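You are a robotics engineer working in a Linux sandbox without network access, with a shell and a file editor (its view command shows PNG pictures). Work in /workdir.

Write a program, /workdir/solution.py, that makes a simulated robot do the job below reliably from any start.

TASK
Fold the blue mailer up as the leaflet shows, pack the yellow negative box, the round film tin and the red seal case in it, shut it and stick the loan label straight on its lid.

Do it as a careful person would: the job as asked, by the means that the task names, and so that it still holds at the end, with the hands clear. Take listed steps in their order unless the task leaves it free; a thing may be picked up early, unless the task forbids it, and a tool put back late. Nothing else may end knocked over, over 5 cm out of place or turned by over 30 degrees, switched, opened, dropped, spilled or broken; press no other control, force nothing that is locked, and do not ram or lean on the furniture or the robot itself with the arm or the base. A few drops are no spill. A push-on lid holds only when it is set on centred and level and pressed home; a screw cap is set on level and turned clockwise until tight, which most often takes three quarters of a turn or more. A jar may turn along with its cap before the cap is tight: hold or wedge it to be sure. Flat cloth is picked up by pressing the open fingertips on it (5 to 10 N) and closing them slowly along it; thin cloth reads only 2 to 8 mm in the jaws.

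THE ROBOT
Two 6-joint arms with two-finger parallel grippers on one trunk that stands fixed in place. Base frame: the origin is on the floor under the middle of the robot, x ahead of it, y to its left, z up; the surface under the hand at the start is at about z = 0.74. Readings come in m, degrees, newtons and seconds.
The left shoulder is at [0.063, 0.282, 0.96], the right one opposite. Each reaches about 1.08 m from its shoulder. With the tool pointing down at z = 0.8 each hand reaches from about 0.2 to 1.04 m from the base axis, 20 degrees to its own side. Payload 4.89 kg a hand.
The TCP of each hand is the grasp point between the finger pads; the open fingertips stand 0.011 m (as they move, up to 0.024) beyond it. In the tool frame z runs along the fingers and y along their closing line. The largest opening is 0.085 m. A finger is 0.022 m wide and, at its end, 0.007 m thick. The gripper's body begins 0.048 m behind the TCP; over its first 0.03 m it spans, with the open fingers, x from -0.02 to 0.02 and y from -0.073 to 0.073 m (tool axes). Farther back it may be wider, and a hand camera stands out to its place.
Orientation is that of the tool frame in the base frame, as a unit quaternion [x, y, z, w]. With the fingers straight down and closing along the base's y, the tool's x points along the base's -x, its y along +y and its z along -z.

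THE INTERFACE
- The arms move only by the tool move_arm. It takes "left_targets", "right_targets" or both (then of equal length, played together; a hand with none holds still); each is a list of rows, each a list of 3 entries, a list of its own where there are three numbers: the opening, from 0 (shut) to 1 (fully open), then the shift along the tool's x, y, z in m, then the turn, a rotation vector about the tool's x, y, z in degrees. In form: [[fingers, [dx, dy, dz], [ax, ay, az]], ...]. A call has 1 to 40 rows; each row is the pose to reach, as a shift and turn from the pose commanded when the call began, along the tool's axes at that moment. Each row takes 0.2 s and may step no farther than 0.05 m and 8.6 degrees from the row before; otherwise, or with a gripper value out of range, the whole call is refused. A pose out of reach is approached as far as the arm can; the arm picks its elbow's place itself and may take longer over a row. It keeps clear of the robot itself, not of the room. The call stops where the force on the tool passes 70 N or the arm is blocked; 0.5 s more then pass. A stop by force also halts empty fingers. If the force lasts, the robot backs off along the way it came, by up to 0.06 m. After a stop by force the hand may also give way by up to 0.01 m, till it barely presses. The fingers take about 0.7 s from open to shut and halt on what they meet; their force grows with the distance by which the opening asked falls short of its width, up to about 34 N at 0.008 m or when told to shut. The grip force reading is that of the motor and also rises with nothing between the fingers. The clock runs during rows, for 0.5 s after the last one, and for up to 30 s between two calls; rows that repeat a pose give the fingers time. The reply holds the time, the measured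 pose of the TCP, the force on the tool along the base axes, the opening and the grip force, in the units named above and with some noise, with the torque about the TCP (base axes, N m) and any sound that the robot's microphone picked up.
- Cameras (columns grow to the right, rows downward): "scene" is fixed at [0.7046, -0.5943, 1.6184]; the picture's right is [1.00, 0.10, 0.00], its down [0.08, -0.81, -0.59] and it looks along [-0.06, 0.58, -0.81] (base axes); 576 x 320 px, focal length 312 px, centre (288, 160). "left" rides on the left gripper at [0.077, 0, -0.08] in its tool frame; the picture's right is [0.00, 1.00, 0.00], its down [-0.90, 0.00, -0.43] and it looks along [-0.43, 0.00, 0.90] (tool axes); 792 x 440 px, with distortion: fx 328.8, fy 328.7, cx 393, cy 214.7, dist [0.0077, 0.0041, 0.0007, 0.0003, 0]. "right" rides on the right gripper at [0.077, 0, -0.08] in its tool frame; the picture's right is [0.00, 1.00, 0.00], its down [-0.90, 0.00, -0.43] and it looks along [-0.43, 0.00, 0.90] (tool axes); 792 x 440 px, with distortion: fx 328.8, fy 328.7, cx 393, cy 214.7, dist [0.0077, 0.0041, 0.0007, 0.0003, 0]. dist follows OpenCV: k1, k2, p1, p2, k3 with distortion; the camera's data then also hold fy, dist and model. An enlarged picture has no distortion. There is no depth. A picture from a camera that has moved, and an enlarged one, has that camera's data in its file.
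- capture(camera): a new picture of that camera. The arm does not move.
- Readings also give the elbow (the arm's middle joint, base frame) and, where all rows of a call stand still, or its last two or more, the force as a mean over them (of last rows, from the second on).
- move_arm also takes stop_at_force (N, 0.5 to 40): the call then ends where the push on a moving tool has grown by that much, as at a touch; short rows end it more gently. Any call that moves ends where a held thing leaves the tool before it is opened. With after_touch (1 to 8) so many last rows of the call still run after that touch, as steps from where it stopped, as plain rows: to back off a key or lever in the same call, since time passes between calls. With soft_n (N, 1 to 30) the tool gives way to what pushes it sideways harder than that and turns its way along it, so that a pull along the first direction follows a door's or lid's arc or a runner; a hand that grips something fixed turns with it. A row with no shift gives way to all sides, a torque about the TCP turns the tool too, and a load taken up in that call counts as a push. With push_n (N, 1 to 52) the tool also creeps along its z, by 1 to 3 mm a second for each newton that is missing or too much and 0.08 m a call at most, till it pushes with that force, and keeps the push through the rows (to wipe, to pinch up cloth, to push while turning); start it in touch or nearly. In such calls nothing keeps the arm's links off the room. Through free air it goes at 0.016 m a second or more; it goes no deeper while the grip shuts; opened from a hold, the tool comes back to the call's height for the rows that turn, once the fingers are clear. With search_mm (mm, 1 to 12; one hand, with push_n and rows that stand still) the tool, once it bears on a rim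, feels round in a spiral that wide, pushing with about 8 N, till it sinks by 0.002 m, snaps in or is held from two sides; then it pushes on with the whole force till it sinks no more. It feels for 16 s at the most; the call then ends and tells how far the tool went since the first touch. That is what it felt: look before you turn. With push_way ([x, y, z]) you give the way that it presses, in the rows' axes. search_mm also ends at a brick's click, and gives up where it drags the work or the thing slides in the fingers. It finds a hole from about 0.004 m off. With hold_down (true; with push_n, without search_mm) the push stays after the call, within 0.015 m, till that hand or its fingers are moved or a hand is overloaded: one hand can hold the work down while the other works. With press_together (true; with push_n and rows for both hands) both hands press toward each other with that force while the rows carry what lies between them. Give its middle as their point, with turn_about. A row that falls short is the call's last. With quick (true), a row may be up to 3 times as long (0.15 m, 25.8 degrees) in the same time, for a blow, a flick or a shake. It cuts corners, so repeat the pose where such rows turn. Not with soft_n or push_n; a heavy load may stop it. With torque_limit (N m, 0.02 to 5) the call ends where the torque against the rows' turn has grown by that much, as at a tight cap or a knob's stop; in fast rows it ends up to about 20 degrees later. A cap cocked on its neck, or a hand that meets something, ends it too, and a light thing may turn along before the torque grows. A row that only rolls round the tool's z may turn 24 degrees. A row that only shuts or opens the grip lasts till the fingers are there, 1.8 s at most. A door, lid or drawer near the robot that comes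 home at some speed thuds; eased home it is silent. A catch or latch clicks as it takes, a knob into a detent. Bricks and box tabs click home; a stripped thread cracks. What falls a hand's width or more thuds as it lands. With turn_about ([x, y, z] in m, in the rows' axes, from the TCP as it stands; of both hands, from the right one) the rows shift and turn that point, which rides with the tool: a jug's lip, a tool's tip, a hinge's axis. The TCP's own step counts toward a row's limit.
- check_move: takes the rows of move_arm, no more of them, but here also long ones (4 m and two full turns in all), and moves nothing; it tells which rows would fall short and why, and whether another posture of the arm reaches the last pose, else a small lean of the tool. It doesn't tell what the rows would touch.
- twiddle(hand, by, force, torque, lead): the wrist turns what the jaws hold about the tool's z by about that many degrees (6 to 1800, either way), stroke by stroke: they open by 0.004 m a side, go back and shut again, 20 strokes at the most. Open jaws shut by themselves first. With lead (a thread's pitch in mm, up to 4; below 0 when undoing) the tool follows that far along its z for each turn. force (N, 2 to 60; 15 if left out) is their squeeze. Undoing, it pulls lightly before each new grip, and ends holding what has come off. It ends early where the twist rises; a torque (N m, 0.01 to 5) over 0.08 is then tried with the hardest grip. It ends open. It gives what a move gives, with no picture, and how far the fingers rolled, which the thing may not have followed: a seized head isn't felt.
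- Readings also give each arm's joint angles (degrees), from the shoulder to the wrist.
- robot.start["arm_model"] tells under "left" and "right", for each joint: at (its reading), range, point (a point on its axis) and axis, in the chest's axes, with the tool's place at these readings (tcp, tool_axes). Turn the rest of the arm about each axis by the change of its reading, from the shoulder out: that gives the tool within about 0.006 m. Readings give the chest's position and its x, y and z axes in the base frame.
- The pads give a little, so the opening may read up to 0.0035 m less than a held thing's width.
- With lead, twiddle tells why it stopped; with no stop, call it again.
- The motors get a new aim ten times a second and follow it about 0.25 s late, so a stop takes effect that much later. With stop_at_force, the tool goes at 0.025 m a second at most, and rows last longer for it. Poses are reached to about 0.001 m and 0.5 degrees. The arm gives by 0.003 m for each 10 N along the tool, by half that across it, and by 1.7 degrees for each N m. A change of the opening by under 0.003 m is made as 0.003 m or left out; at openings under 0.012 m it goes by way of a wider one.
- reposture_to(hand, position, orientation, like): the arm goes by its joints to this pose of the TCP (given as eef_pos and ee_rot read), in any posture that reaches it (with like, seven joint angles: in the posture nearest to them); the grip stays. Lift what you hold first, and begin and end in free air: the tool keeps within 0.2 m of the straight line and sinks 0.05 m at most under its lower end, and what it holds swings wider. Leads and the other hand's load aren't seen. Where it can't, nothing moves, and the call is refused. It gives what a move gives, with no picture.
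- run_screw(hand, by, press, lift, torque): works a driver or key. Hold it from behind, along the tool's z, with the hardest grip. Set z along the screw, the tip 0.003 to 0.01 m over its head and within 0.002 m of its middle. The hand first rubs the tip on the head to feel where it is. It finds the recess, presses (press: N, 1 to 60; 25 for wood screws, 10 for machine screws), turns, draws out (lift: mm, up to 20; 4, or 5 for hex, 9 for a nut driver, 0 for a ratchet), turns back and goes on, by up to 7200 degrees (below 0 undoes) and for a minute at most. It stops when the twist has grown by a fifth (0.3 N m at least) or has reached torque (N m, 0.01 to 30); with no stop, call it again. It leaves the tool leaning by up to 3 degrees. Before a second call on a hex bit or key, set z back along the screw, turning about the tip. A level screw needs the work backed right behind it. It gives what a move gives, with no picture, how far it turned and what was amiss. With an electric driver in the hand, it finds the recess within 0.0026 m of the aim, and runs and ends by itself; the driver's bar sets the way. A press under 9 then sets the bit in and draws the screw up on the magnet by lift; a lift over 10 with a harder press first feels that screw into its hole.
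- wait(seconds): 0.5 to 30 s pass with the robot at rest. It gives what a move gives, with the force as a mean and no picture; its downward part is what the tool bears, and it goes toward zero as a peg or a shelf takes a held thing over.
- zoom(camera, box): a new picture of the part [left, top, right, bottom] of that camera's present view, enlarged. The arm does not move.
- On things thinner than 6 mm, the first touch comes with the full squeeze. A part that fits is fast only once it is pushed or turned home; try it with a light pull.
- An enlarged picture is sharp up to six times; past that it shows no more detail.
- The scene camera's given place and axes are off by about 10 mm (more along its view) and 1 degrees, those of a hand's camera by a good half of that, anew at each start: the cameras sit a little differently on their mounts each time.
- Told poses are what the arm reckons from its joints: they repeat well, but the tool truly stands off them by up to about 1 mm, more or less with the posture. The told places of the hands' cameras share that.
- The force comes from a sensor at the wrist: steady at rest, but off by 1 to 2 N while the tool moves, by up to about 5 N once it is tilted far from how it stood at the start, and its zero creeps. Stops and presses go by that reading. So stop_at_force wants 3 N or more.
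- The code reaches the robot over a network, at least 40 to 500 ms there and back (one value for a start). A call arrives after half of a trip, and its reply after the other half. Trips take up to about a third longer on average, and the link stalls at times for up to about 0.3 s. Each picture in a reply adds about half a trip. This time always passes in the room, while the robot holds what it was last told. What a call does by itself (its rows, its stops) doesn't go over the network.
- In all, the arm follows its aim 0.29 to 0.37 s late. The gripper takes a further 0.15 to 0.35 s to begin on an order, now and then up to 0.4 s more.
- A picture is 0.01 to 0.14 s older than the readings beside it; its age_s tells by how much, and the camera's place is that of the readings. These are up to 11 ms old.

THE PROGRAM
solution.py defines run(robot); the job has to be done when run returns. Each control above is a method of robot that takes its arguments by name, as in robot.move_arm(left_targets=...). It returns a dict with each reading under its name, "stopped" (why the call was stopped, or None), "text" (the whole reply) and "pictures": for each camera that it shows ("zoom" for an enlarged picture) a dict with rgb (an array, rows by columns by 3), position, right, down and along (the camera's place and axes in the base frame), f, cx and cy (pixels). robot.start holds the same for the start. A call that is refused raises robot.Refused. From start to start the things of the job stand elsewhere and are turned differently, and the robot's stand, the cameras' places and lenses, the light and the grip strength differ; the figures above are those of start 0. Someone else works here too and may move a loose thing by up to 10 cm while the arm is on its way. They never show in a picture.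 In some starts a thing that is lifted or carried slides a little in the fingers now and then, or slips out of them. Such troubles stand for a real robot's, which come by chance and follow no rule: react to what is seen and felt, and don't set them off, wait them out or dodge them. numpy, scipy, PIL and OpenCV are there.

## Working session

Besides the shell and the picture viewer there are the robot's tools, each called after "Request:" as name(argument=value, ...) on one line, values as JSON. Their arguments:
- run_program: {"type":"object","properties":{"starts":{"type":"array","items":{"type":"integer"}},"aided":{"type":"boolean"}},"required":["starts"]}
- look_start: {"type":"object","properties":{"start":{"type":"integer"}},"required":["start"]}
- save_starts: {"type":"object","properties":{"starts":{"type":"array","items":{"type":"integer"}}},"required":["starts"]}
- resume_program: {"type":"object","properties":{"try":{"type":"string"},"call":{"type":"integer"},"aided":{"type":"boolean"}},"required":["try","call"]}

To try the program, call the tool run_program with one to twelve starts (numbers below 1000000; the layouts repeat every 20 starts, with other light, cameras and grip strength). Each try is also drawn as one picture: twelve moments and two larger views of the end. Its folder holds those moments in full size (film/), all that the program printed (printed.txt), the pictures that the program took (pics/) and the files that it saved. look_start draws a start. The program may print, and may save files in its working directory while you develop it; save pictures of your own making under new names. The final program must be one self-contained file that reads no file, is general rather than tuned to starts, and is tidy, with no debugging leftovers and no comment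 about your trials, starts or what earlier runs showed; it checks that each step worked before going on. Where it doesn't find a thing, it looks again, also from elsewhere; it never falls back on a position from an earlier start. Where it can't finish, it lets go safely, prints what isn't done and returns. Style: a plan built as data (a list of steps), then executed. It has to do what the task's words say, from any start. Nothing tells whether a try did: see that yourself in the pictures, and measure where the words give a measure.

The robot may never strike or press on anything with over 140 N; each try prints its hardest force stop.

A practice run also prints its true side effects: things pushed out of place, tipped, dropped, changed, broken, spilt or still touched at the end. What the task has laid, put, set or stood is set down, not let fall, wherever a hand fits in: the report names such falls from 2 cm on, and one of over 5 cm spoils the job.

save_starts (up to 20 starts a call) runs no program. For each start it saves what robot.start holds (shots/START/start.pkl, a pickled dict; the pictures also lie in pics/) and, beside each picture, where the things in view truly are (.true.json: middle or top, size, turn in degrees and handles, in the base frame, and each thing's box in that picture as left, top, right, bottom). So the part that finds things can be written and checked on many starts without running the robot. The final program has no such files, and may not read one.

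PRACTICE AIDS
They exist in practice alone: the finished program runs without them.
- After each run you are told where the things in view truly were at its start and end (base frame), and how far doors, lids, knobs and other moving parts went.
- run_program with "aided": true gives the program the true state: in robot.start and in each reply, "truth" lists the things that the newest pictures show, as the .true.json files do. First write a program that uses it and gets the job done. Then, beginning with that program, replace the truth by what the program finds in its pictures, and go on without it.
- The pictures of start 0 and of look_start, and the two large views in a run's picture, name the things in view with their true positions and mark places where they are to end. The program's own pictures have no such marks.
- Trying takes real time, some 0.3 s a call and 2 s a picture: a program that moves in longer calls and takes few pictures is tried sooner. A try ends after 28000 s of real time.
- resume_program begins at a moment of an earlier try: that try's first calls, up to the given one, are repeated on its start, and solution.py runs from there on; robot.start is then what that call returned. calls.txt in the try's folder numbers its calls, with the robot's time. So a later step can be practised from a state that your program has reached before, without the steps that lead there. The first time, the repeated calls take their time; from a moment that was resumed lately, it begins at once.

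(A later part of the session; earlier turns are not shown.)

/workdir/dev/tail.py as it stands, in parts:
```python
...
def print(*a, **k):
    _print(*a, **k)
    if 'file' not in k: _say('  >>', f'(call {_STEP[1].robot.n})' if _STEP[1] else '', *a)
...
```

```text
truly, at the start (base frame, m): blue mailer middle [0.455, 0.009, 0.741], turned -98.0 degrees; yellow negative box middle [0.62, 0.345, 0.753], turned -90.0 degrees; blue mailer inside top [0.459, 0.008, 0.743], turned -98.0 degrees; round film tin middle [0.539, 0.345, 0.753], turned -90.0 degrees; red seal case middle [0.458, 0.345, 0.753], turned -90.0 degrees; loan label middle [0.564, -0.357, 0.815], turned -93.0 degrees; blue mailer right lid wing middle [0.623, -0.136, 0.741], turned to 0.0 degrees (shut 90.0, open 0.0); blue mailer tuck flap middle [0.725, -0.028, 0.741], turned to -0.0 degrees (shut 90.0, open 0.0); blue mailer lid middle [0.638, -0.016, 0.741], turned to 0.0 degrees (shut 90.0, open 0.0); blue mailer right back ear middle [0.528, -0.135, 0.741], turned to 0.0 degrees (shut 90.0, open 0.0); blue mailer back wall middle [0.547, -0.004, 0.741], turned to 0.0 degrees (shut 90.0, open 0.0); label feeder middle [0.601, -0.359, 0.777], turned -93.0 degrees; mailer leaflet middle [0.974, -0.121, 0.873], turned -92.0 degrees; small yellow t-shirt middle [0.798, 0.503, 0.783], its own corners (two of the hem, then the upper outer ends) [[0.736, 0.515, 0.747], [0.815, 0.528, 0.747], [0.822, 0.435, 0.766], [0.743, 0.56, 0.746]], the middle of its top edge [0.889, 0.449, 0.746], 15% lying open; blue mailer left lid wing middle [0.655, 0.103, 0.741], turned to 0.0 degrees (shut 90.0, open 0.0); small linen hamper middle [0.795, 0.502, 0.785], turned -90.0 degrees
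truly, at the end (base frame, m): loan label middle [0.586, 0.011, 0.804], turned -92.0 degrees; blue mailer left wall top middle [0.585, 0.132, 0.805], turned to 85.5 degrees (shut 90.0, open 0.0); blue mailer right wall top middle [0.585, -0.078, 0.805], turned to 83.7 degrees (shut 90.0, open 0.0); blue mailer left lid wing middle [0.585, 0.124, 0.779], turned to 90.0 degrees (shut 90.0, open 0.0); blue mailer right lid wing middle [0.585, -0.07, 0.779], turned to 90.2 degrees (shut 90.0, open 0.0); blue mailer left outer wall middle [0.585, 0.135, 0.773], turned to 89.6 degrees (shut 90.0, open 0.0); blue mailer right outer wall middle [0.585, -0.082, 0.773], turned to 89.6 degrees (shut 90.0, open 0.0); blue mailer left inner wall middle [0.585, 0.128, 0.774], turned to 93.8 degrees (shut 90.0, open 0.0); blue mailer right inner wall middle [0.585, -0.075, 0.774], turned to 95.7 degrees (shut 90.0, open 0.0); blue mailer lid middle [0.585, 0.027, 0.802], turned to 91.5 degrees (shut 90.0, open 0.0); blue mailer front wall middle [0.523, 0.027, 0.773], turned to 89.4 degrees (shut 90.0, open 0.0); blue mailer tuck flap middle [0.526, 0.027, 0.772], turned to 88.1 degrees (shut 90.0, open 0.0); blue mailer back wall middle [0.646, 0.027, 0.773], turned to 90.7 degrees (shut 90.0, open 0.0); pine loan tray middle [0.54, 0.345, 0.745], turned -90.0 degrees; label feeder middle [0.601, -0.359, 0.777], turned -93.0 degrees
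truly, parts that move: blue mailer right lid wing turns from 90 (shut) to 0 (open) degrees: 0 at the start, 0 to 172 on the way, 90.2 at the end; blue mailer tuck flap turns from 90 (shut) to 0 (open) degrees: -0 at the start, -0 to 109.7 on the way, 88.1 at the end; blue mailer lid turns from 90 (shut) to 0 (open) degrees: 0 at the start, -44 to 91.5 on the way, 91.5 at the end; blue mailer right back ear turns from 90 (shut) to 0 (open) degrees: 0 at the start, -34.2 to 170 on the way, 89.6 at the end; blue mailer back wall turns from 90 (shut) to 0 (open) degrees: 0 at the start, 0 to 156.2 on the way, 90.7 at the end; blue mailer left lid wing turns from 90 (shut) to 0 (open) degrees: 0 at the start, 0 to 172 on the way, 90 at the end; blue mailer left back ear turns from 90 (shut) to 0 (open) degrees: 0 at the start, -62.7 to 169.7 on the way, 89.6 at the end; blue mailer left inner wall turns from 90 (shut) to 0 (open) degrees: 0 at the start, 0 to 139.7 on the way, 93.8 at the end
All done.

start 84741: the program ran to its end; ended at 986 s after 382 calls; force stops 0; side effects: none; picture: runs/074_start84741/film.png
truly, at the start (base frame, m): blue mailer middle [0.696, 0.064, 0.741], turned -53.0 degrees; yellow negative box middle [0.77, 0.395, 0.753], turned -90.0 degrees; blue mailer inside top [0.7, 0.066, 0.743], turned -53.0 degrees; round film tin middle [0.689, 0.395, 0.753], turned -90.0 degrees; red seal case middle [0.608, 0.395, 0.753], turned -90.0 degrees; loan label middle [0.739, -0.297, 0.815], turned -84.0 degrees; pine loan tray middle [0.69, 0.395, 0.745], turned -90.0 degrees; blue mailer left inner wall middle [0.572, 0.232, 0.741], turned to 0.0 degrees (shut 90.0, open 0.0); blue mailer left wall top middle [0.592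, 0.204, 0.741], turned to 0.0 degrees (shut 90.0, open 0.0); blue mailer left back ear middle [0.691, 0.225, 0.741], turned to 0.0 degrees (shut 90.0, open 0.0); blue mailer left outer wall middle [0.613, 0.176, 0.741], turned to 0.0 degrees (shut 90.0, open 0.0); blue mailer left lid wing middle [0.773, 0.271, 0.741], turned to 0.0 degrees (shut 90.0, open 0.0); blue mailer right front ear middle [0.702, -0.097, 0.741], turned to -0.0 degrees (shut 90.0, open 0.0); blue mailer front wall middle [0.622, 0.008, 0.741], turned to 0.0 degrees (shut 90.0, open 0.0); blue mailer left front ear middle [0.544, 0.115, 0.741], turned to -0.0 degrees (shut 90.0, open 0.0); label feeder middle [0.775, -0.293, 0.777], turned -84.0 degrees
truly, at the end (base frame, m): loan label middle [0.635, 0.007, 0.804], turned -90.0 degrees; blue mailer left wall top middle [0.631, 0.131, 0.805], turned to 79.3 degrees (shut 90.0, open 0.0); blue mailer right wall top middle [0.635, -0.08, 0.805], turned to 82.8 degrees (shut 90.0, open 0.0); blue mailer left lid wing middle [0.632, 0.122, 0.779], turned to 90.3 degrees (shut 90.0, open 0.0); blue mailer right lid wing middle [0.636, -0.071, 0.779], turned to 90.3 degrees (shut 90.0, open 0.0); blue mailer left outer wall middle [0.631, 0.134, 0.773], turned to 89.7 degrees (shut 90.0, open 0.0); blue mailer left inner wall middle [0.631, 0.127, 0.775], turned to 99.9 degrees (shut 90.0, open 0.0); blue mailer right outer wall middle [0.635, -0.083, 0.773], turned to 89.6 degrees (shut 90.0, open 0.0); blue mailer right inner wall middle [0.635, -0.076, 0.774], turned to 96.5 degrees (shut 90.0, open 0.0); blue mailer lid middle [0.634, 0.026, 0.802], turned to 91.5 degrees (shut 90.0, open 0.0); blue mailer front wall middle [0.572, 0.024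, 0.773], turned to 89.4 degrees (shut 90.0, open 0.0); blue mailer tuck flap middle [0.575, 0.024, 0.772], turned to 88.1 degrees (shut 90.0, open 0.0); blue mailer back wall middle [0.694, 0.027, 0.773], turned to 90.7 degrees (shut 90.0, open 0.0); label feeder middle [0.776, -0.293, 0.777], turned -84.0 degrees; pine loan tray middle [0.69, 0.395, 0.745], turned -90.0 degrees
truly, parts that move: blue mailer left inner wall turns from 90 (shut) to 0 (open) degrees: 0 at the start, 0 to 139.5 on the way, 99.9 at the end; blue mailer left wall top turns from 90 (shut) to 0 (open) degrees: 0 at the start, -0.7 to 80.7 on the way, 79.3 at the end; blue mailer left back ear turns from 90 (shut) to 0 (open) degrees: 0 at the start, -59.7 to 169.1 on the way, 89.6 at the end; blue mailer left outer wall turns from 90 (shut) to 0 (open) degrees: 0 at the start, 0 to 90.5 on the way, 89.7 at the end; blue mailer left lid wing turns from 90 (shut) to 0 (open) degrees: 0 at the start, 0 to 172 on the way, 90.3 at the end; blue mailer right front ear turns from 90 (shut) to 0 (open) degrees: -0 at the start, -63 to 172 on the way, 89.5 at the end; blue mailer front wall turns from 90 (shut) to 0 (open) degrees: 0 at the start, 0 to 156.7 on the way, 89.4 at the end; blue mailer left front ear turns from 90 (shut) to 0 (open) degrees: -0 at the start, -64.4 to 172 on the way, 89.6 at the end
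All done.

start 760404: the program ran to its end; ended at 1153 s after 406 calls; force stops 0; side effects: none; picture: runs/074_start760404/film.png
truly, at the start (base frame, m): blue mailer middle [0.612, 0.018, 0.741], turned -60.0 degrees; yellow negative box middle [0.67, 0.345, 0.753], turned -90.0 degrees; blue mailer inside top [0.615, 0.02, 0.743], turned -60.0 degrees; round film tin middle [0.589, 0.345, 0.753], turned -90.0 degrees; red seal case middle [0.508, 0.345, 0.753], turned -90.0 degrees; loan label middle [0.579, -0.391, 0.815], turned -71.0 degrees; pine loan tray middle [0.59, 0.345, 0.745], turned -90.0 degrees; blue mailer left inner wall middle [0.506, 0.199, 0.741], turned to 0.0 degrees (shut 90.0, open 0.0); blue mailer left wall top middle [0.524, 0.17, 0.741], turned to 0.0 degrees (shut 90.0, open 0.0); blue mailer left back ear middle [0.624, 0.179, 0.741], turned to 0.0 degrees (shut 90.0, open 0.0); blue mailer left outer wall middle [0.541, 0.139, 0.741], turned to 0.0 degrees (shut 90.0, open 0.0); blue mailer left lid wing middle [0.711, 0.216, 0.741], turned to 0.0 degrees (shut 90.0, open 0.0); blue mailer front wall middle [0.531, -0.028, 0.741], turned to 0.0 degrees (shut 90.0, open 0.0); blue mailer right front ear middle [0.599, -0.142, 0.741], turned to -0.0 degrees (shut 90.0, open 0.0); blue mailer right outer wall middle [0.682, -0.103, 0.741], turned to 0.0 degrees (shut 90.0, open 0.0); blue mailer right wall top middle [0.7, -0.133, 0.741], turned to 0.0 degrees (shut 90.0, open 0.0)
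truly, at the end (base frame, m): loan label middle [0.598, -0.038, 0.804], turned -91.0 degrees; blue mailer left wall top middle [0.595, 0.086, 0.805], turned to 79.3 degrees (shut 90.0, open 0.0); blue mailer right wall top middle [0.595, -0.125, 0.805], turned to 84.8 degrees (shut 90.0, open 0.0); blue mailer left lid wing middle [0.596, 0.077, 0.779], turned to 91.4 degrees (shut 90.0, open 0.0); blue mailer right lid wing middle [0.596, -0.116, 0.779], turned to 91.9 degrees (shut 90.0, open 0.0); blue mailer left outer wall middle [0.595, 0.089, 0.773], turned to 89.7 degrees (shut 90.0, open 0.0); blue mailer right outer wall middle [0.595, -0.128, 0.773], turned to 89.6 degrees (shut 90.0, open 0.0); blue mailer left inner wall middle [0.595, 0.082, 0.775], turned to 99.9 degrees (shut 90.0, open 0.0); blue mailer right inner wall middle [0.595, -0.121, 0.774], turned to 94.5 degrees (shut 90.0, open 0.0); blue mailer lid middle [0.596, -0.02, 0.802], turned to 91.5 degrees (shut 90.0, open 0.0); label feeder middle [0.614, -0.379, 0.777], turned -71.0 degrees; blue mailer front wall middle [0.534, -0.02, 0.773], turned to 89.4 degrees (shut 90.0, open 0.0); blue mailer tuck flap middle [0.537, -0.02, 0.772], turned to 88.1 degrees (shut 90.0, open 0.0); blue mailer back wall middle [0.656, -0.02, 0.773], turned to 90.7 degrees (shut 90.0, open 0.0); pine loan tray middle [0.59, 0.345, 0.745], turned -90.0 degrees
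truly, parts that move: blue mailer left inner wall turns from 90 (shut) to 0 (open) degrees: 0 at the start, 0 to 140.3 on the way, 99.9 at the end; blue mailer left wall top turns from 90 (shut) to 0 (open) degrees: 0 at the start, -0.6 to 80.7 on the way, 79.3 at the end; blue mailer left back ear turns from 90 (shut) to 0 (open) degrees: 0 at the start, -60.4 to 168.7 on the way, 89.6 at the end; blue mailer left outer wall turns from 90 (shut) to 0 (open) degrees: 0 at the start, 0 to 90.5 on the way, 89.7 at the end; blue mailer left lid wing turns from 90 (shut) to 0 (open) degrees: 0 at the start, 0 to 172 on the way, 91.4 at the end; blue mailer front wall turns from 90 (shut) to 0 (open) degrees: 0 at the start, 0 to 157.2 on the way, 89.4 at the end; blue mailer right front ear turns from 90 (shut) to 0 (open) degrees: -0 at the start, -63 to 172 on the way, 89.5 at the end; blue mailer right outer wall turns from 90 (shut) to 0 (open) degrees: 0 at the start, 0 to 90.5 on the way, 89.6 at the end
Hitch in "pack the red seal case": something is in the way beside the red seal case
All done.

start 37519: the program ran to its end; ended at 996 s after 407 calls; force stops 0; side effects: none; picture: runs/074_start37519/film.png
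truly, at the start (base frame, m): blue mailer middle [0.661, 0.099, 0.741], turned -98.0 degrees; yellow negative box middle [0.659, 0.569, 0.753], turned 7.0 degrees; blue mailer inside top [0.665, 0.099, 0.743], turned -98.0 degrees; round film tin middle [0.669, 0.489, 0.753], turned 7.0 degrees; red seal case middle [0.679, 0.408, 0.753], turned 7.0 degrees; loan label middle [0.674, -0.244, 0.815], turned -74.0 degrees; pine loan tray middle [0.669, 0.49, 0.745], turned 7.0 degrees; blue mailer right front ear middle [0.552, -0.019, 0.741], turned to -0.0 degrees (shut 90.0, open 0.0); blue mailer right outer wall middle [0.641, -0.039, 0.741], turned to 0.0 degrees (shut 90.0, open 0.0); blue mailer right wall top middle [0.637, -0.074, 0.741], turned to 0.0 degrees (shut 90.0, open 0.0); blue mailer right inner wall middle [0.632, -0.108, 0.741], turned to 0.0 degrees (shut 90.0, open 0.0); blue mailer front wall middle [0.569, 0.112, 0.741], turned to 0.0 degrees (shut 90.0, open 0.0); blue mailer right back ear middle [0.733, -0.045, 0.741], turned to 0.0 degrees (shut 90.0, open 0.0); blue mailer left inner wall middle [0.69, 0.306, 0.741], turned to 0.0 degrees (shut 90.0, open 0.0); label feeder middle [0.71, -0.233, 0.777], turned -74.0 degrees; blue mailer left front ear middle [0.588, 0.243, 0.741], turned to -0.0 degrees (shut 90.0, open 0.0)
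truly, at the end (base frame, m): loan label middle [0.645, 0.128, 0.804], turned -90.0 degrees; blue mailer left wall top middle [0.641, 0.25, 0.805], turned to 79.0 degrees (shut 90.0, open 0.0); blue mailer right wall top middle [0.644, 0.04, 0.805], turned to 82.3 degrees (shut 90.0, open 0.0); blue mailer left lid wing middle [0.642, 0.242, 0.779], turned to 90.2 degrees (shut 90.0, open 0.0); blue mailer right lid wing middle [0.645, 0.048, 0.779], turned to 89.9 degrees (shut 90.0, open 0.0); blue mailer left outer wall middle [0.641, 0.253, 0.773], turned to 89.7 degrees (shut 90.0, open 0.0); blue mailer left inner wall middle [0.641, 0.246, 0.775], turned to 100.2 degrees (shut 90.0, open 0.0); blue mailer right outer wall middle [0.645, 0.036, 0.773], turned to 89.6 degrees (shut 90.0, open 0.0); blue mailer right inner wall middle [0.644, 0.044, 0.774], turned to 97.0 degrees (shut 90.0, open 0.0); blue mailer lid middle [0.643, 0.145, 0.802], turned to 91.5 degrees (shut 90.0, open 0.0); blue mailer front wall middle [0.581, 0.144, 0.773], turned to 89.4 degrees (shut 90.0, open 0.0); blue mailer tuck flap middle [0.584, 0.144, 0.772], turned to 88.1 degrees (shut 90.0, open 0.0); blue mailer back wall middle [0.704, 0.146, 0.773], turned to 90.7 degrees (shut 90.0, open 0.0); label feeder middle [0.709, -0.234, 0.777], turned -74.0 degrees; pine loan tray middle [0.669, 0.489, 0.745], turned 7.0 degrees
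truly, parts that move: blue mailer right front ear turns from 90 (shut) to 0 (open) degrees: -0 at the start, -63.6 to 172 on the way, 89.5 at the end; blue mailer right outer wall turns from 90 (shut) to 0 (open) degrees: 0 at the start, 0 to 90.5 on the way, 89.6 at the end; blue mailer right wall top turns from 90 (shut) to 0 (open) degrees: 0 at the start, -0.9 to 83.6 on the way, 82.3 at the end; blue mailer right inner wall turns from 90 (shut) to 0 (open) degrees: 0 at the start, 0 to 141.2 on the way, 97 at the end; blue mailer front wall turns from 90 (shut) to 0 (open) degrees: 0 at the start, 0 to 157 on the way, 89.4 at the end; blue mailer right back ear turns from 90 (shut) to 0 (open) degrees: 0 at the start, -33.1 to 166.8 on the way, 89.6 at the end; blue mailer left inner wall turns from 90 (shut) to 0 (open) degrees: 0 at the start, 0 to 139.5 on the way, 100.2 at the end; blue mailer left front ear turns from 90 (shut) to 0 (open) degrees: -0 at the start, -65.6 to 172 on the way, 89.6 at the end
Hitch in "fold the front wall up": the edge has slipped off the finger
All done.
```

```bash
cd /workdir && python3 dev/final_check.py 074; ls runs/074_start18734 runs/074_start18734/pics; cat runs/074_start18734/printed.txt; echo ----; cat runs/074_start760404/printed.txt
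```

```text
runs/074_start18734:
calls.txt
film
film.png
pics
printed.txt
solution.py

runs/074_start18734/pics:
000_left.json
000_left.png
000_right.json
000_right.png
000_scene.json
000_scene.png
002_left.json
002_left.png
003_right.json
003_right.png
006_left.json
006_left.png
007_right.json
007_right.png
009_left.json
009_left.png
012_left.json
012_left.png
014_right.json
014_right.png
017_right.json
017_right.png
019_left.json
019_left.png
020_right.json
020_right.png
023_left.json
023_left.png
033_left.json
033_left.png
034_right.json
034_right.png
037_left.json
037_left.png
071_left.json
071_left.png
072_right.json
072_right.png
075_left.json
075_left.png
099_left.json
099_left.png
100_right.json
100_right.png
103_left.json
103_left.png
120_left.json
120_left.png
121_right.json
121_right.png
124_right.json
124_right.png
141_left.json
141_left.png
142_right.json
142_right.png
144_left.json
144_left.png
163_left.json
163_left.png
164_right.json
164_right.png
166_right.json
166_right.png
194_left.json
194_left.png
195_right.json
195_right.png
197_left.json
197_left.png
206_left.json
206_left.png
207_right.json
207_right.png
209_left.json
209_left.png
238_left.json
238_left.png
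239_right.json
239_right.png
241_left.json
241_left.png
243_left.json
243_left.png
245_left.json
245_left.png
253_right.json
253_right.png
260_left.json
260_left.png
261_right.json
261_right.png
269_left.json
269_left.png
270_right.json
270_right.png
272_left.json
272_left.png
274_left.json
274_left.png
276_left.json
276_left.png
284_right.json
284_right.png
291_left.json
291_left.png
292_right.json
292_right.png
300_left.json
300_left.png
301_right.json
301_right.png
303_left.json
303_left.png
305_left.json
305_left.png
307_left.json
307_left.png
314_left.json
314_left.png
315_right.json
315_right.png
317_left.json
317_left.png
319_left.json
319_left.png
322_left.json
322_left.png
329_right.json
329_right.png
336_left.json
336_left.png
337_right.json
337_right.png
340_right.json
340_right.png
351_left.json
351_left.png
352_right.json
352_right.png
354_left.json
354_left.png
366_left.json
366_left.png
367_right.json
367_right.png
369_left.json
369_left.png
381_left.json
381_left.png
382_right.json
382_right.png
384_left.json
384_left.png
396_left.json
396_left.png
397_right.json
397_right.png
399_right.json
399_right.png
401_right.json
401_right.png
403_right.json
403_right.png
414_left.json
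414_left.png
417_left.json
417_left.png
419_left.json
419_left.png
432_left.json
432_left.png
433_right.json
433_right.png
447_left.json
447_left.png
448_right.json
448_right.png
Hitch in "pack the red seal case": the red seal case is not gripped right
All done.
----
Hitch in "pack the red seal case": something is in the way beside the red seal case
All done.
```

View /tmp/packed_074_a.png

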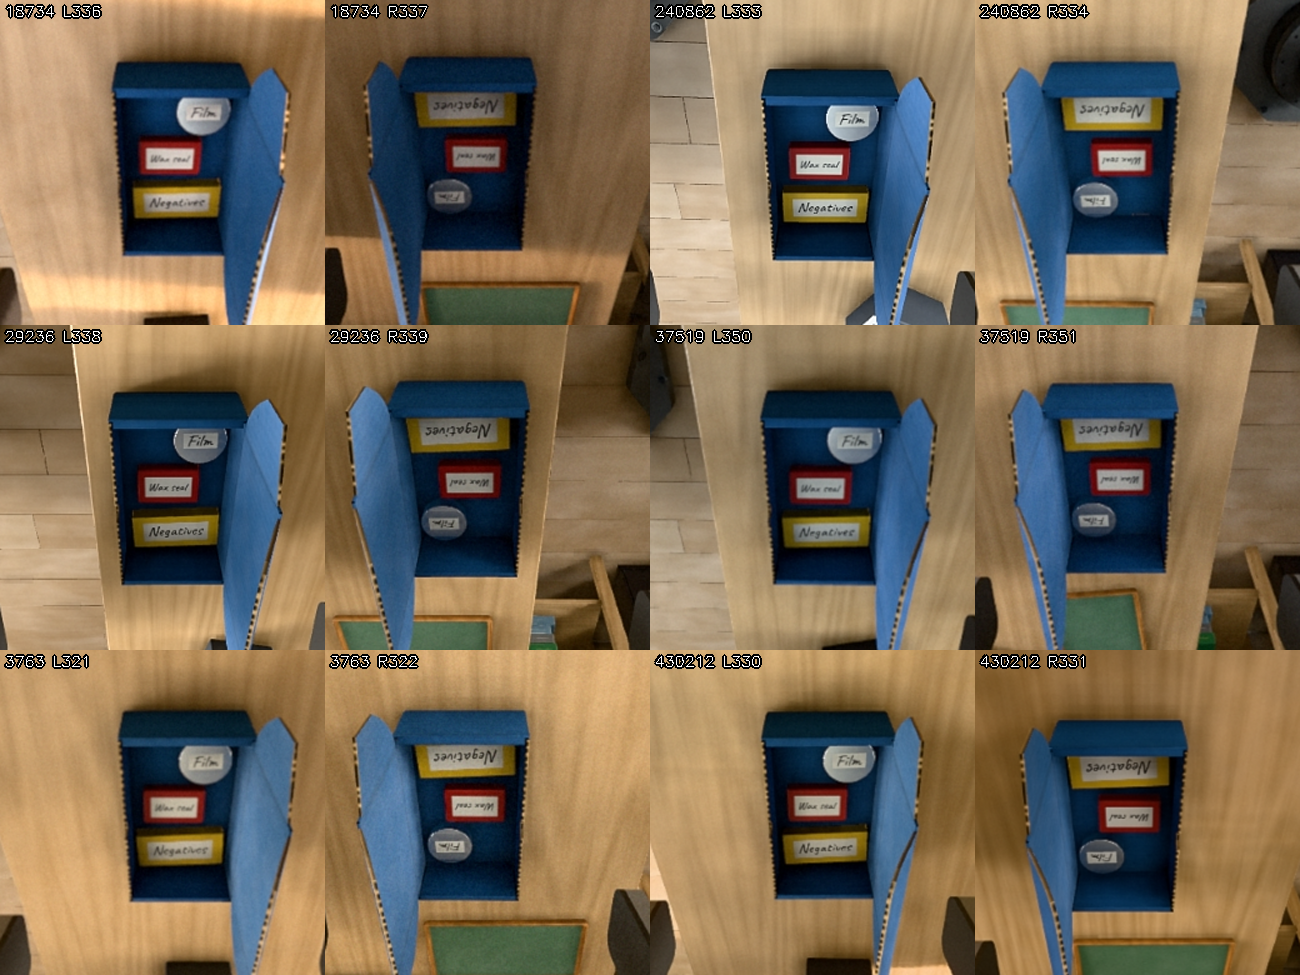

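View /tmp/packed_074_b.png

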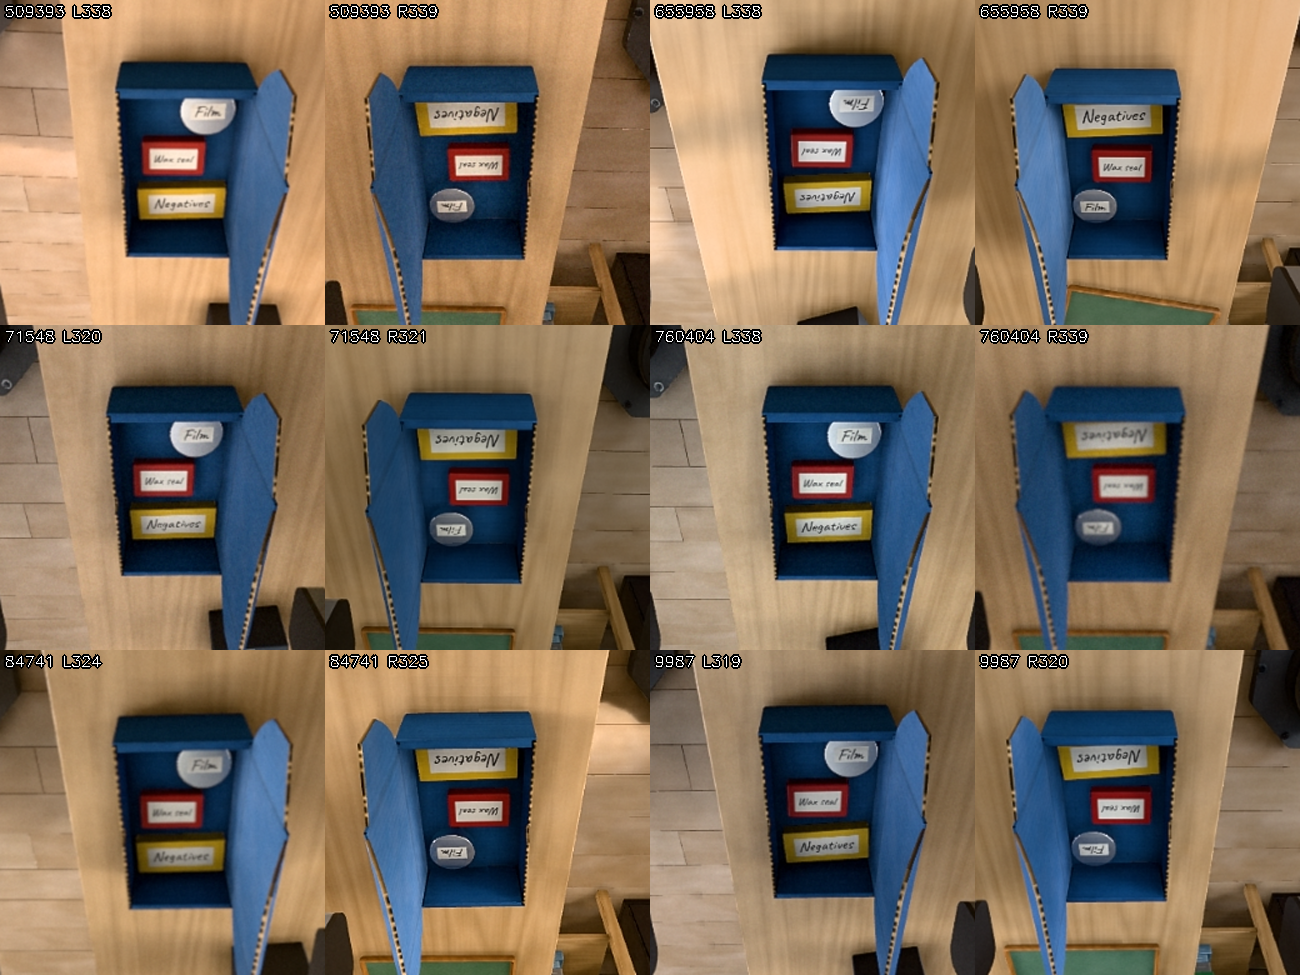

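View /tmp/ends_074.png

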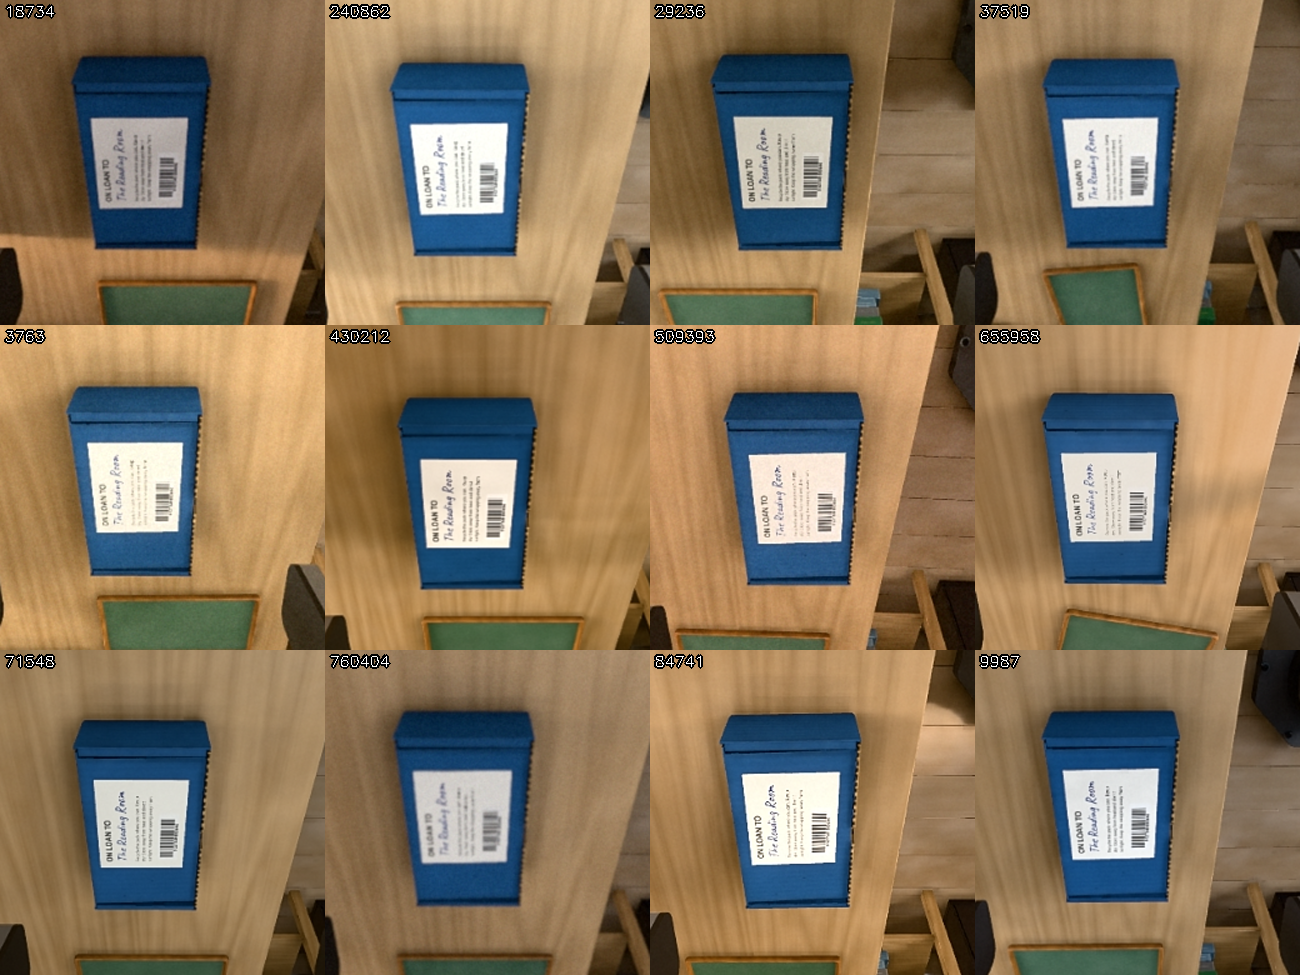

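```bash
cd /workdir && python3 - <<'E'
import cv2, glob, os, numpy as np
for s in (18734, 760404):
    fs=[f for f in sorted(glob.glob(f'runs/074_start{s}/pics/*_left.png')) if 262<=int(os.path.basename(f)[:3])<=325]
    ims=[]
    for f in fs:
        im=cv2.resize(cv2.imread(f),(396,220))
        cv2.putText(im,f'{s} '+os.path.basename(f),(4,16),0,0.5,(0,0,0),3);cv2.putText(im,f'{s} '+os.path.basename(f),(4,16),0,0.5,(255,255,255),1)
        ims.append(im)
    while len(ims)%4: ims.append(np.zeros_like(ims[0]))
    cv2.imwrite(f'/tmp/red_{s}.png',np.vstack([np.hstack(ims[i:i+4]) for i in range(0,len(ims),4)]))
E
sed -n 268,325p runs/074_start18734/calls.txt | cut -c1-200; cmp solution.py runs/074_start18734/solution.py && echo same; wc -l solution.py; grep -nE "truth|open\(|imwrite|imread|pickle|np\.load|np\.save" solution.py
```

```text
268 681.5 s move_arm
269 683.7 s move_arm
270 683.9 s capture
271 684.1 s capture
272 688.1 s move_arm
273 688.2 s capture
274 690.6 s move_arm
275 690.7 s capture
276 693.6 s move_arm
277 693.8 s capture
278 695.8 s move_arm
279 699.2 s move_arm
280 700.5 s move_arm
281 702.5 s move_arm
282 704.7 s move_arm
283 709.8 s move_arm
284 709.9 s capture
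285 711.4 s move_arm
286 716.1 s move_arm
287 718.0 s move_arm
288 720.2 s move_arm
289 722.6 s move_arm
290 726.3 s move_arm
291 726.4 s capture
292 726.7 s capture
293 731.6 s move_arm
294 731.8 s capture
295 733.7 s move_arm
296 735.6 s move_arm
297 738.0 s move_arm
298 740.6 s move_arm
299 748.4 s move_arm
300 752.6 s move_arm
301 753.7 s move_arm
302 756.3 s move_arm
303 758.9 s move_arm
304 762.6 s move_arm
305 762.7 s capture
306 763.0 s capture
307 768.1 s move_arm
308 768.2 s capture
309 770.2 s move_arm
310 772.0 s move_arm
311 774.4 s move_arm
312 777.1 s move_arm
313 784.9 s move_arm
314 789.1 s move_arm
315 790.1 s move_arm
316 792.4 s move_arm
317 795.0 s move_arm
318 798.6 s move_arm
319 798.9 s capture
320 799.2 s capture
321 802.0 s move_arm
322 802.2 s capture
323 804.5 s move_arm
324 806.9 s move_arm
325 809.3 s move_arm
same
1725 solution.py
```

View /tmp/red_18734.png

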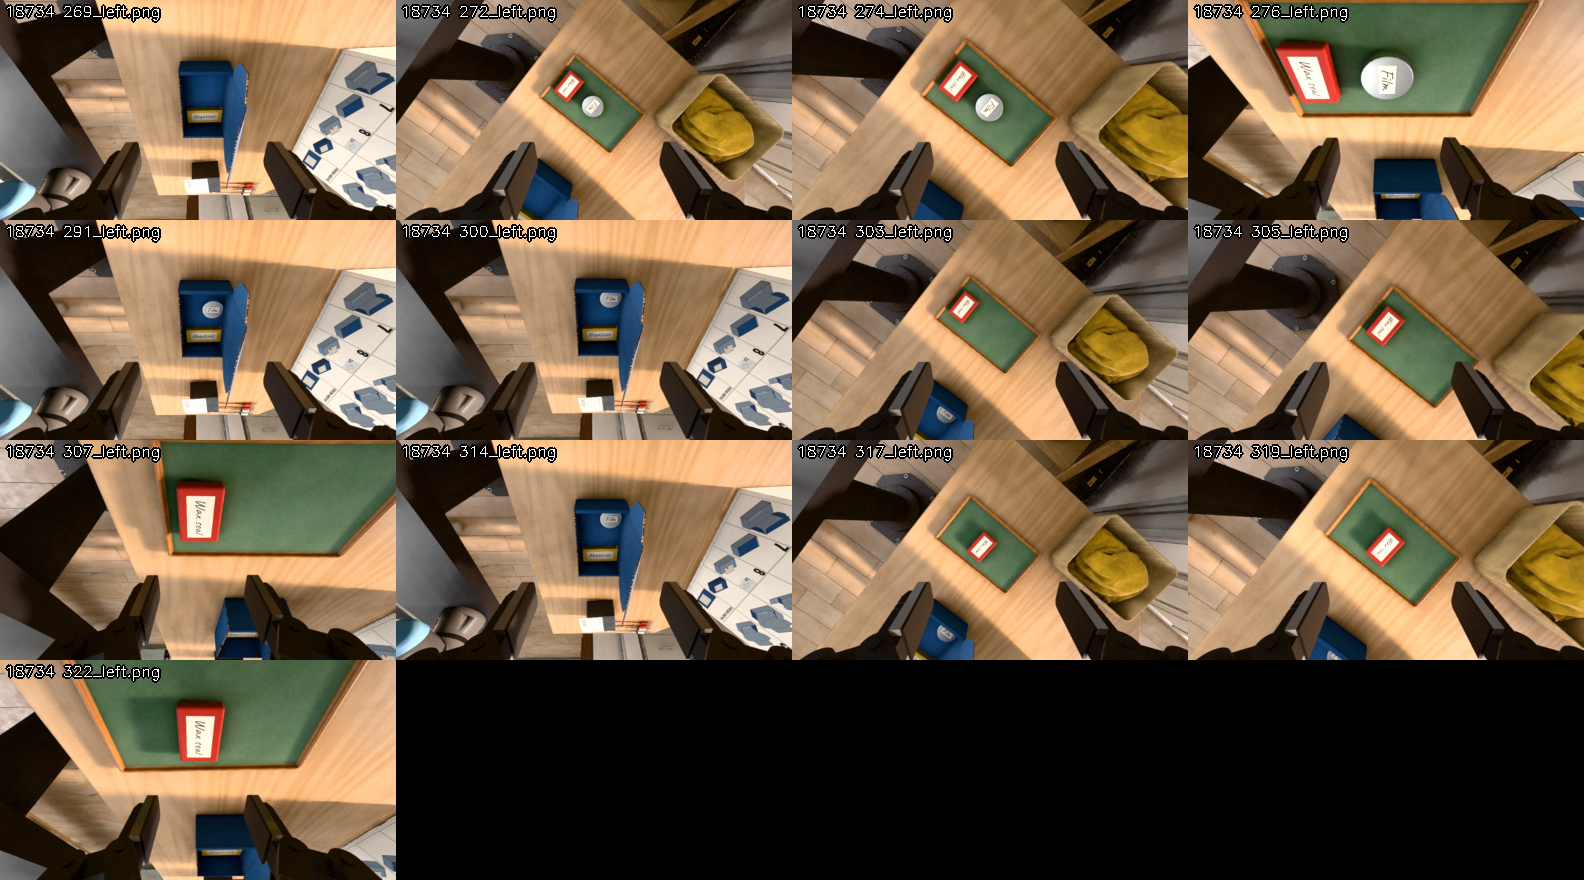

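View /tmp/red_760404.png

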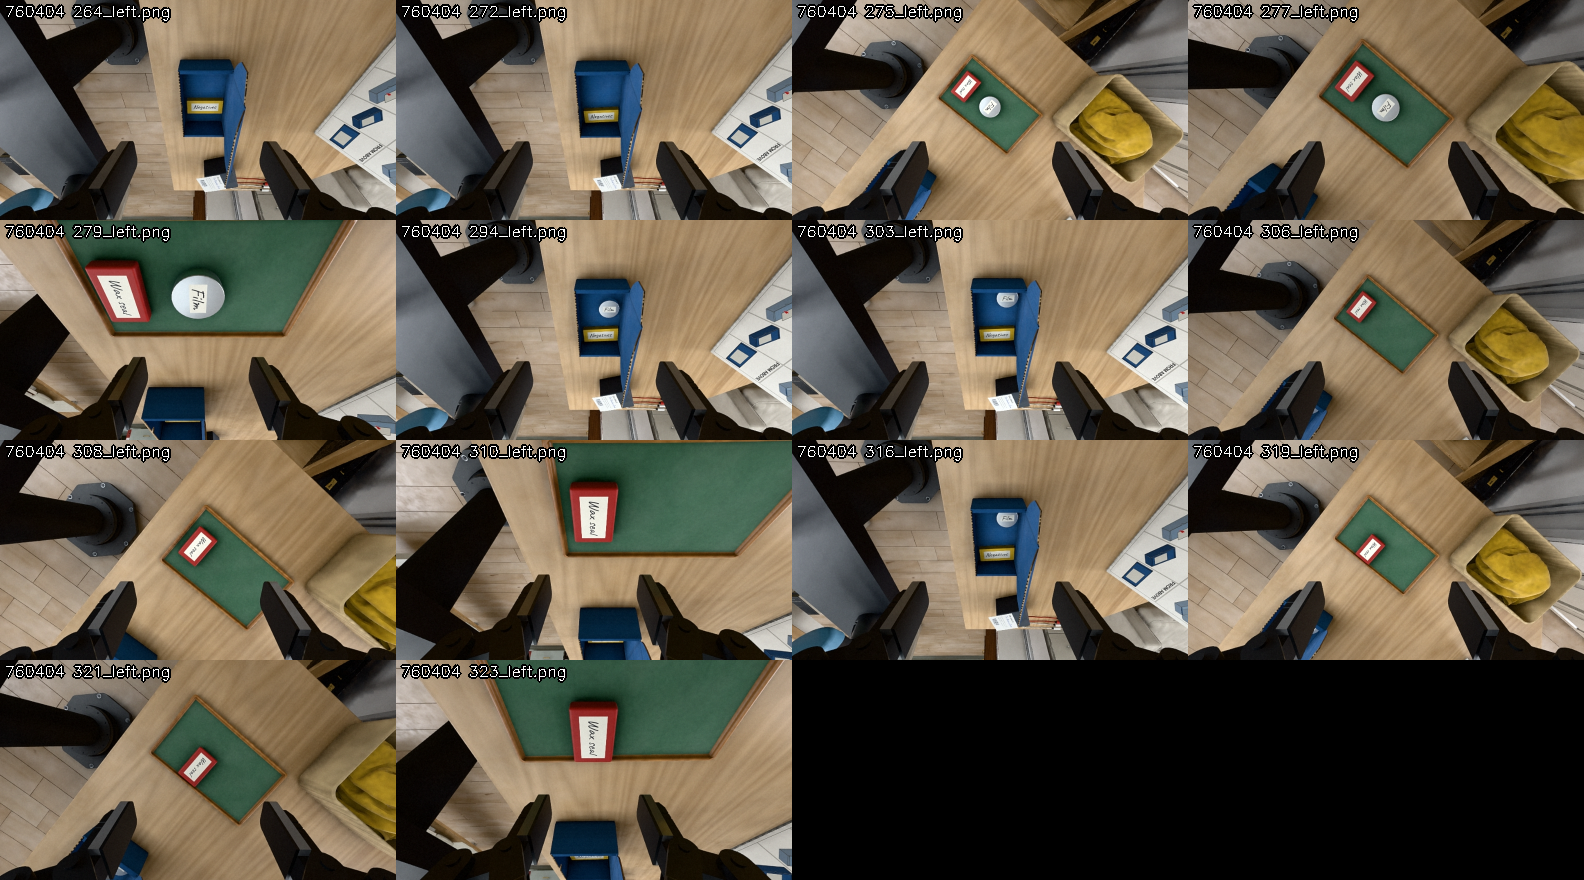

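```bash
cd /workdir && python3 -c "import ast;ast.parse(open('solution.py').read());print('parses')" && grep -nE "^(import|from) " solution.py; grep -niE "\b(trial|debug|todo|earlier run|aided|start [0-9]+|run [0-9]+)\b" solution.py; grep -n "print(" solution.py; tail -75 solution.py; for f in runs/074_*/printed.txt; do echo "$f: $(tr '\n' '|' < $f)"; done; ps aux | grep -E "python" | grep -v grep | head
```

```text
parses
6:import copy
7:import math
8:import re
9:from collections import namedtuple
10:from functools import partial
12:import cv2
13:import numpy as np
14:from scipy.optimize import least_squares
15:from scipy.spatial.transform import Rotation
489:        def misses(trial):
490:            _, R, t = zip(*model(trial))
496:        def cost(trial):
497:            miss = misses(trial) / (reach / 4)
498:            return np.r_[np.sign(miss) * np.sqrt(np.log1p(miss ** 2)) * reach / 4, (trial - first) / spreads]
634:        values, fit = fit_edges(views, colours, lambda trial: mailer.changed(dict(zip(keys, trial))).solids(names),
757:                             lambda trial: [(prism, turn_z(trial[2]), vec(*trial[:2], around[2]))], place, vec(5, 5, 5))
1705:            print(f'Hitch in "{step.name}": {hitch}')
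1719:            print(f'Gave up: {trouble!r}')
1723:            print('Not done: ' + '; '.join(step.name for step in PLAN[k:]))
1725:    print('All done.')
                {'front': 88, 'back': 88, side + 'outer': 90, side + 'top': 90, side + 'inner': 90})


def pack_step(item):
    return Step(f'pack the {item.name}', partial(pack, item), partial(stowed, item), PACK_ROOM, {})


def slide_step(item):
    return Step(f'slide the {item.name} to its end', partial(slide, item), partial(slid, item), None, {})


def wing_step(name, side):
    return Step(f'fold the {name} wing in', partial(fold_wing, side), bent(2, **{side + 'wing': 83}), None,
                {side + 'wing': 90, 'lid': 0})


PLAN = [
    Step('find the mailer, the tray and the label', survey, lambda job: 'survey' in job.finished, None, {}),
    Step('fold the back wall up', fold_back, bent(4, back=82), WALL_ROOM,
         {'back': 79, 'lid': -13, 'flap': 25, 'Lback ear': -25, 'Rback ear': -25}),
    Step('fold the front wall up', fold_front, bent(4, front=84), FRONT_ROOM,
         {'front': 85, 'Lfront ear': -30, 'Rfront ear': -30}),
    ear_step('right', 'R'),
    ear_step('left', 'L'),
    Step('stand the front and back walls upright', square_walls, squared, WALL_ROOM,
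         {'front': 88, 'back': 88, 'lid': 0}),
    roll_step('left', 'L'),
    roll_step('right', 'R'),
    pack_step(NEGATIVES),
    slide_step(NEGATIVES),
    pack_step(FILM),
    slide_step(FILM),
    pack_step(SEAL),
    wing_step('right', 'R'),
    wing_step('left', 'L'),
    Step('fold the flap in', fold_flap, bent(3, flap=54), None, {'back': 90, 'lid': 0, 'flap': 63}),
    Step('shut the lid', shut_lid, bent(0, lid=86), None, {'lid': 91, 'flap': 89}),
    Step('lay the label on the lid', lay_label, lambda job: label_on_lid(job, job.views) is not None, LABEL_ROOM, {}),
    Step('press the label on', press_label, lambda job: 'pressed' in job.finished and label_straight(job), None, {}),
]
TRIES = 5


def carry_out(job, step, later):
    """Tries a step till a look shows that it is done; gives whether it is."""
    job.tries = 0
    while not step.done(job):
        if job.tries == TRIES:
            return False
        try:
            if step.room:
                make_room(job, [step.room] + [other.room for other in later if other.room][:3])
            step.do(job)
        except (Hitch, job.robot.Refused) as hitch:
            print(f'Hitch in "{step.name}": {hitch}')
            job.retreat()
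        if job.mailer:
            job.look(step.expected)
        job.tries += 1
    return True


def run(robot):
    job = Job(robot)
    for k, step in enumerate(PLAN):
        try:
            done = carry_out(job, step, PLAN[k + 1:])
        except Exception as trouble:
            print(f'Gave up: {trouble!r}')
            job.retreat()
            done = False
        if not done:
            print('Not done: ' + '; '.join(step.name for step in PLAN[k:]))
            return
    print('All done.')
runs/074_start18734/printed.txt: Hitch in "pack the red seal case": the red seal case is not gripped right|All done.|
runs/074_start240862/printed.txt: All done.|
runs/074_start29236/printed.txt: All done.|
runs/074_start37519/printed.txt: Hitch in "fold the front wall up": the edge has slipped off the finger|All done.|
runs/074_start3763/printed.txt: All done.|
runs/074_start430212/printed.txt: All done.|
runs/074_start509393/printed.txt: Hitch in "fold the back wall up": the edge has slipped off the finger|All done.|
runs/074_start655958/printed.txt: Hitch in "fold the back wall up": the edge has slipped off the finger|All done.|
runs/074_start71548/printed.txt: All done.|
runs/074_start760404/printed.txt: Hitch in "pack the red seal case": something is in the way beside the red seal case|All done.|
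runs/074_start84741/printed.txt: All done.|
runs/074_start9987/printed.txt: All done.|
```

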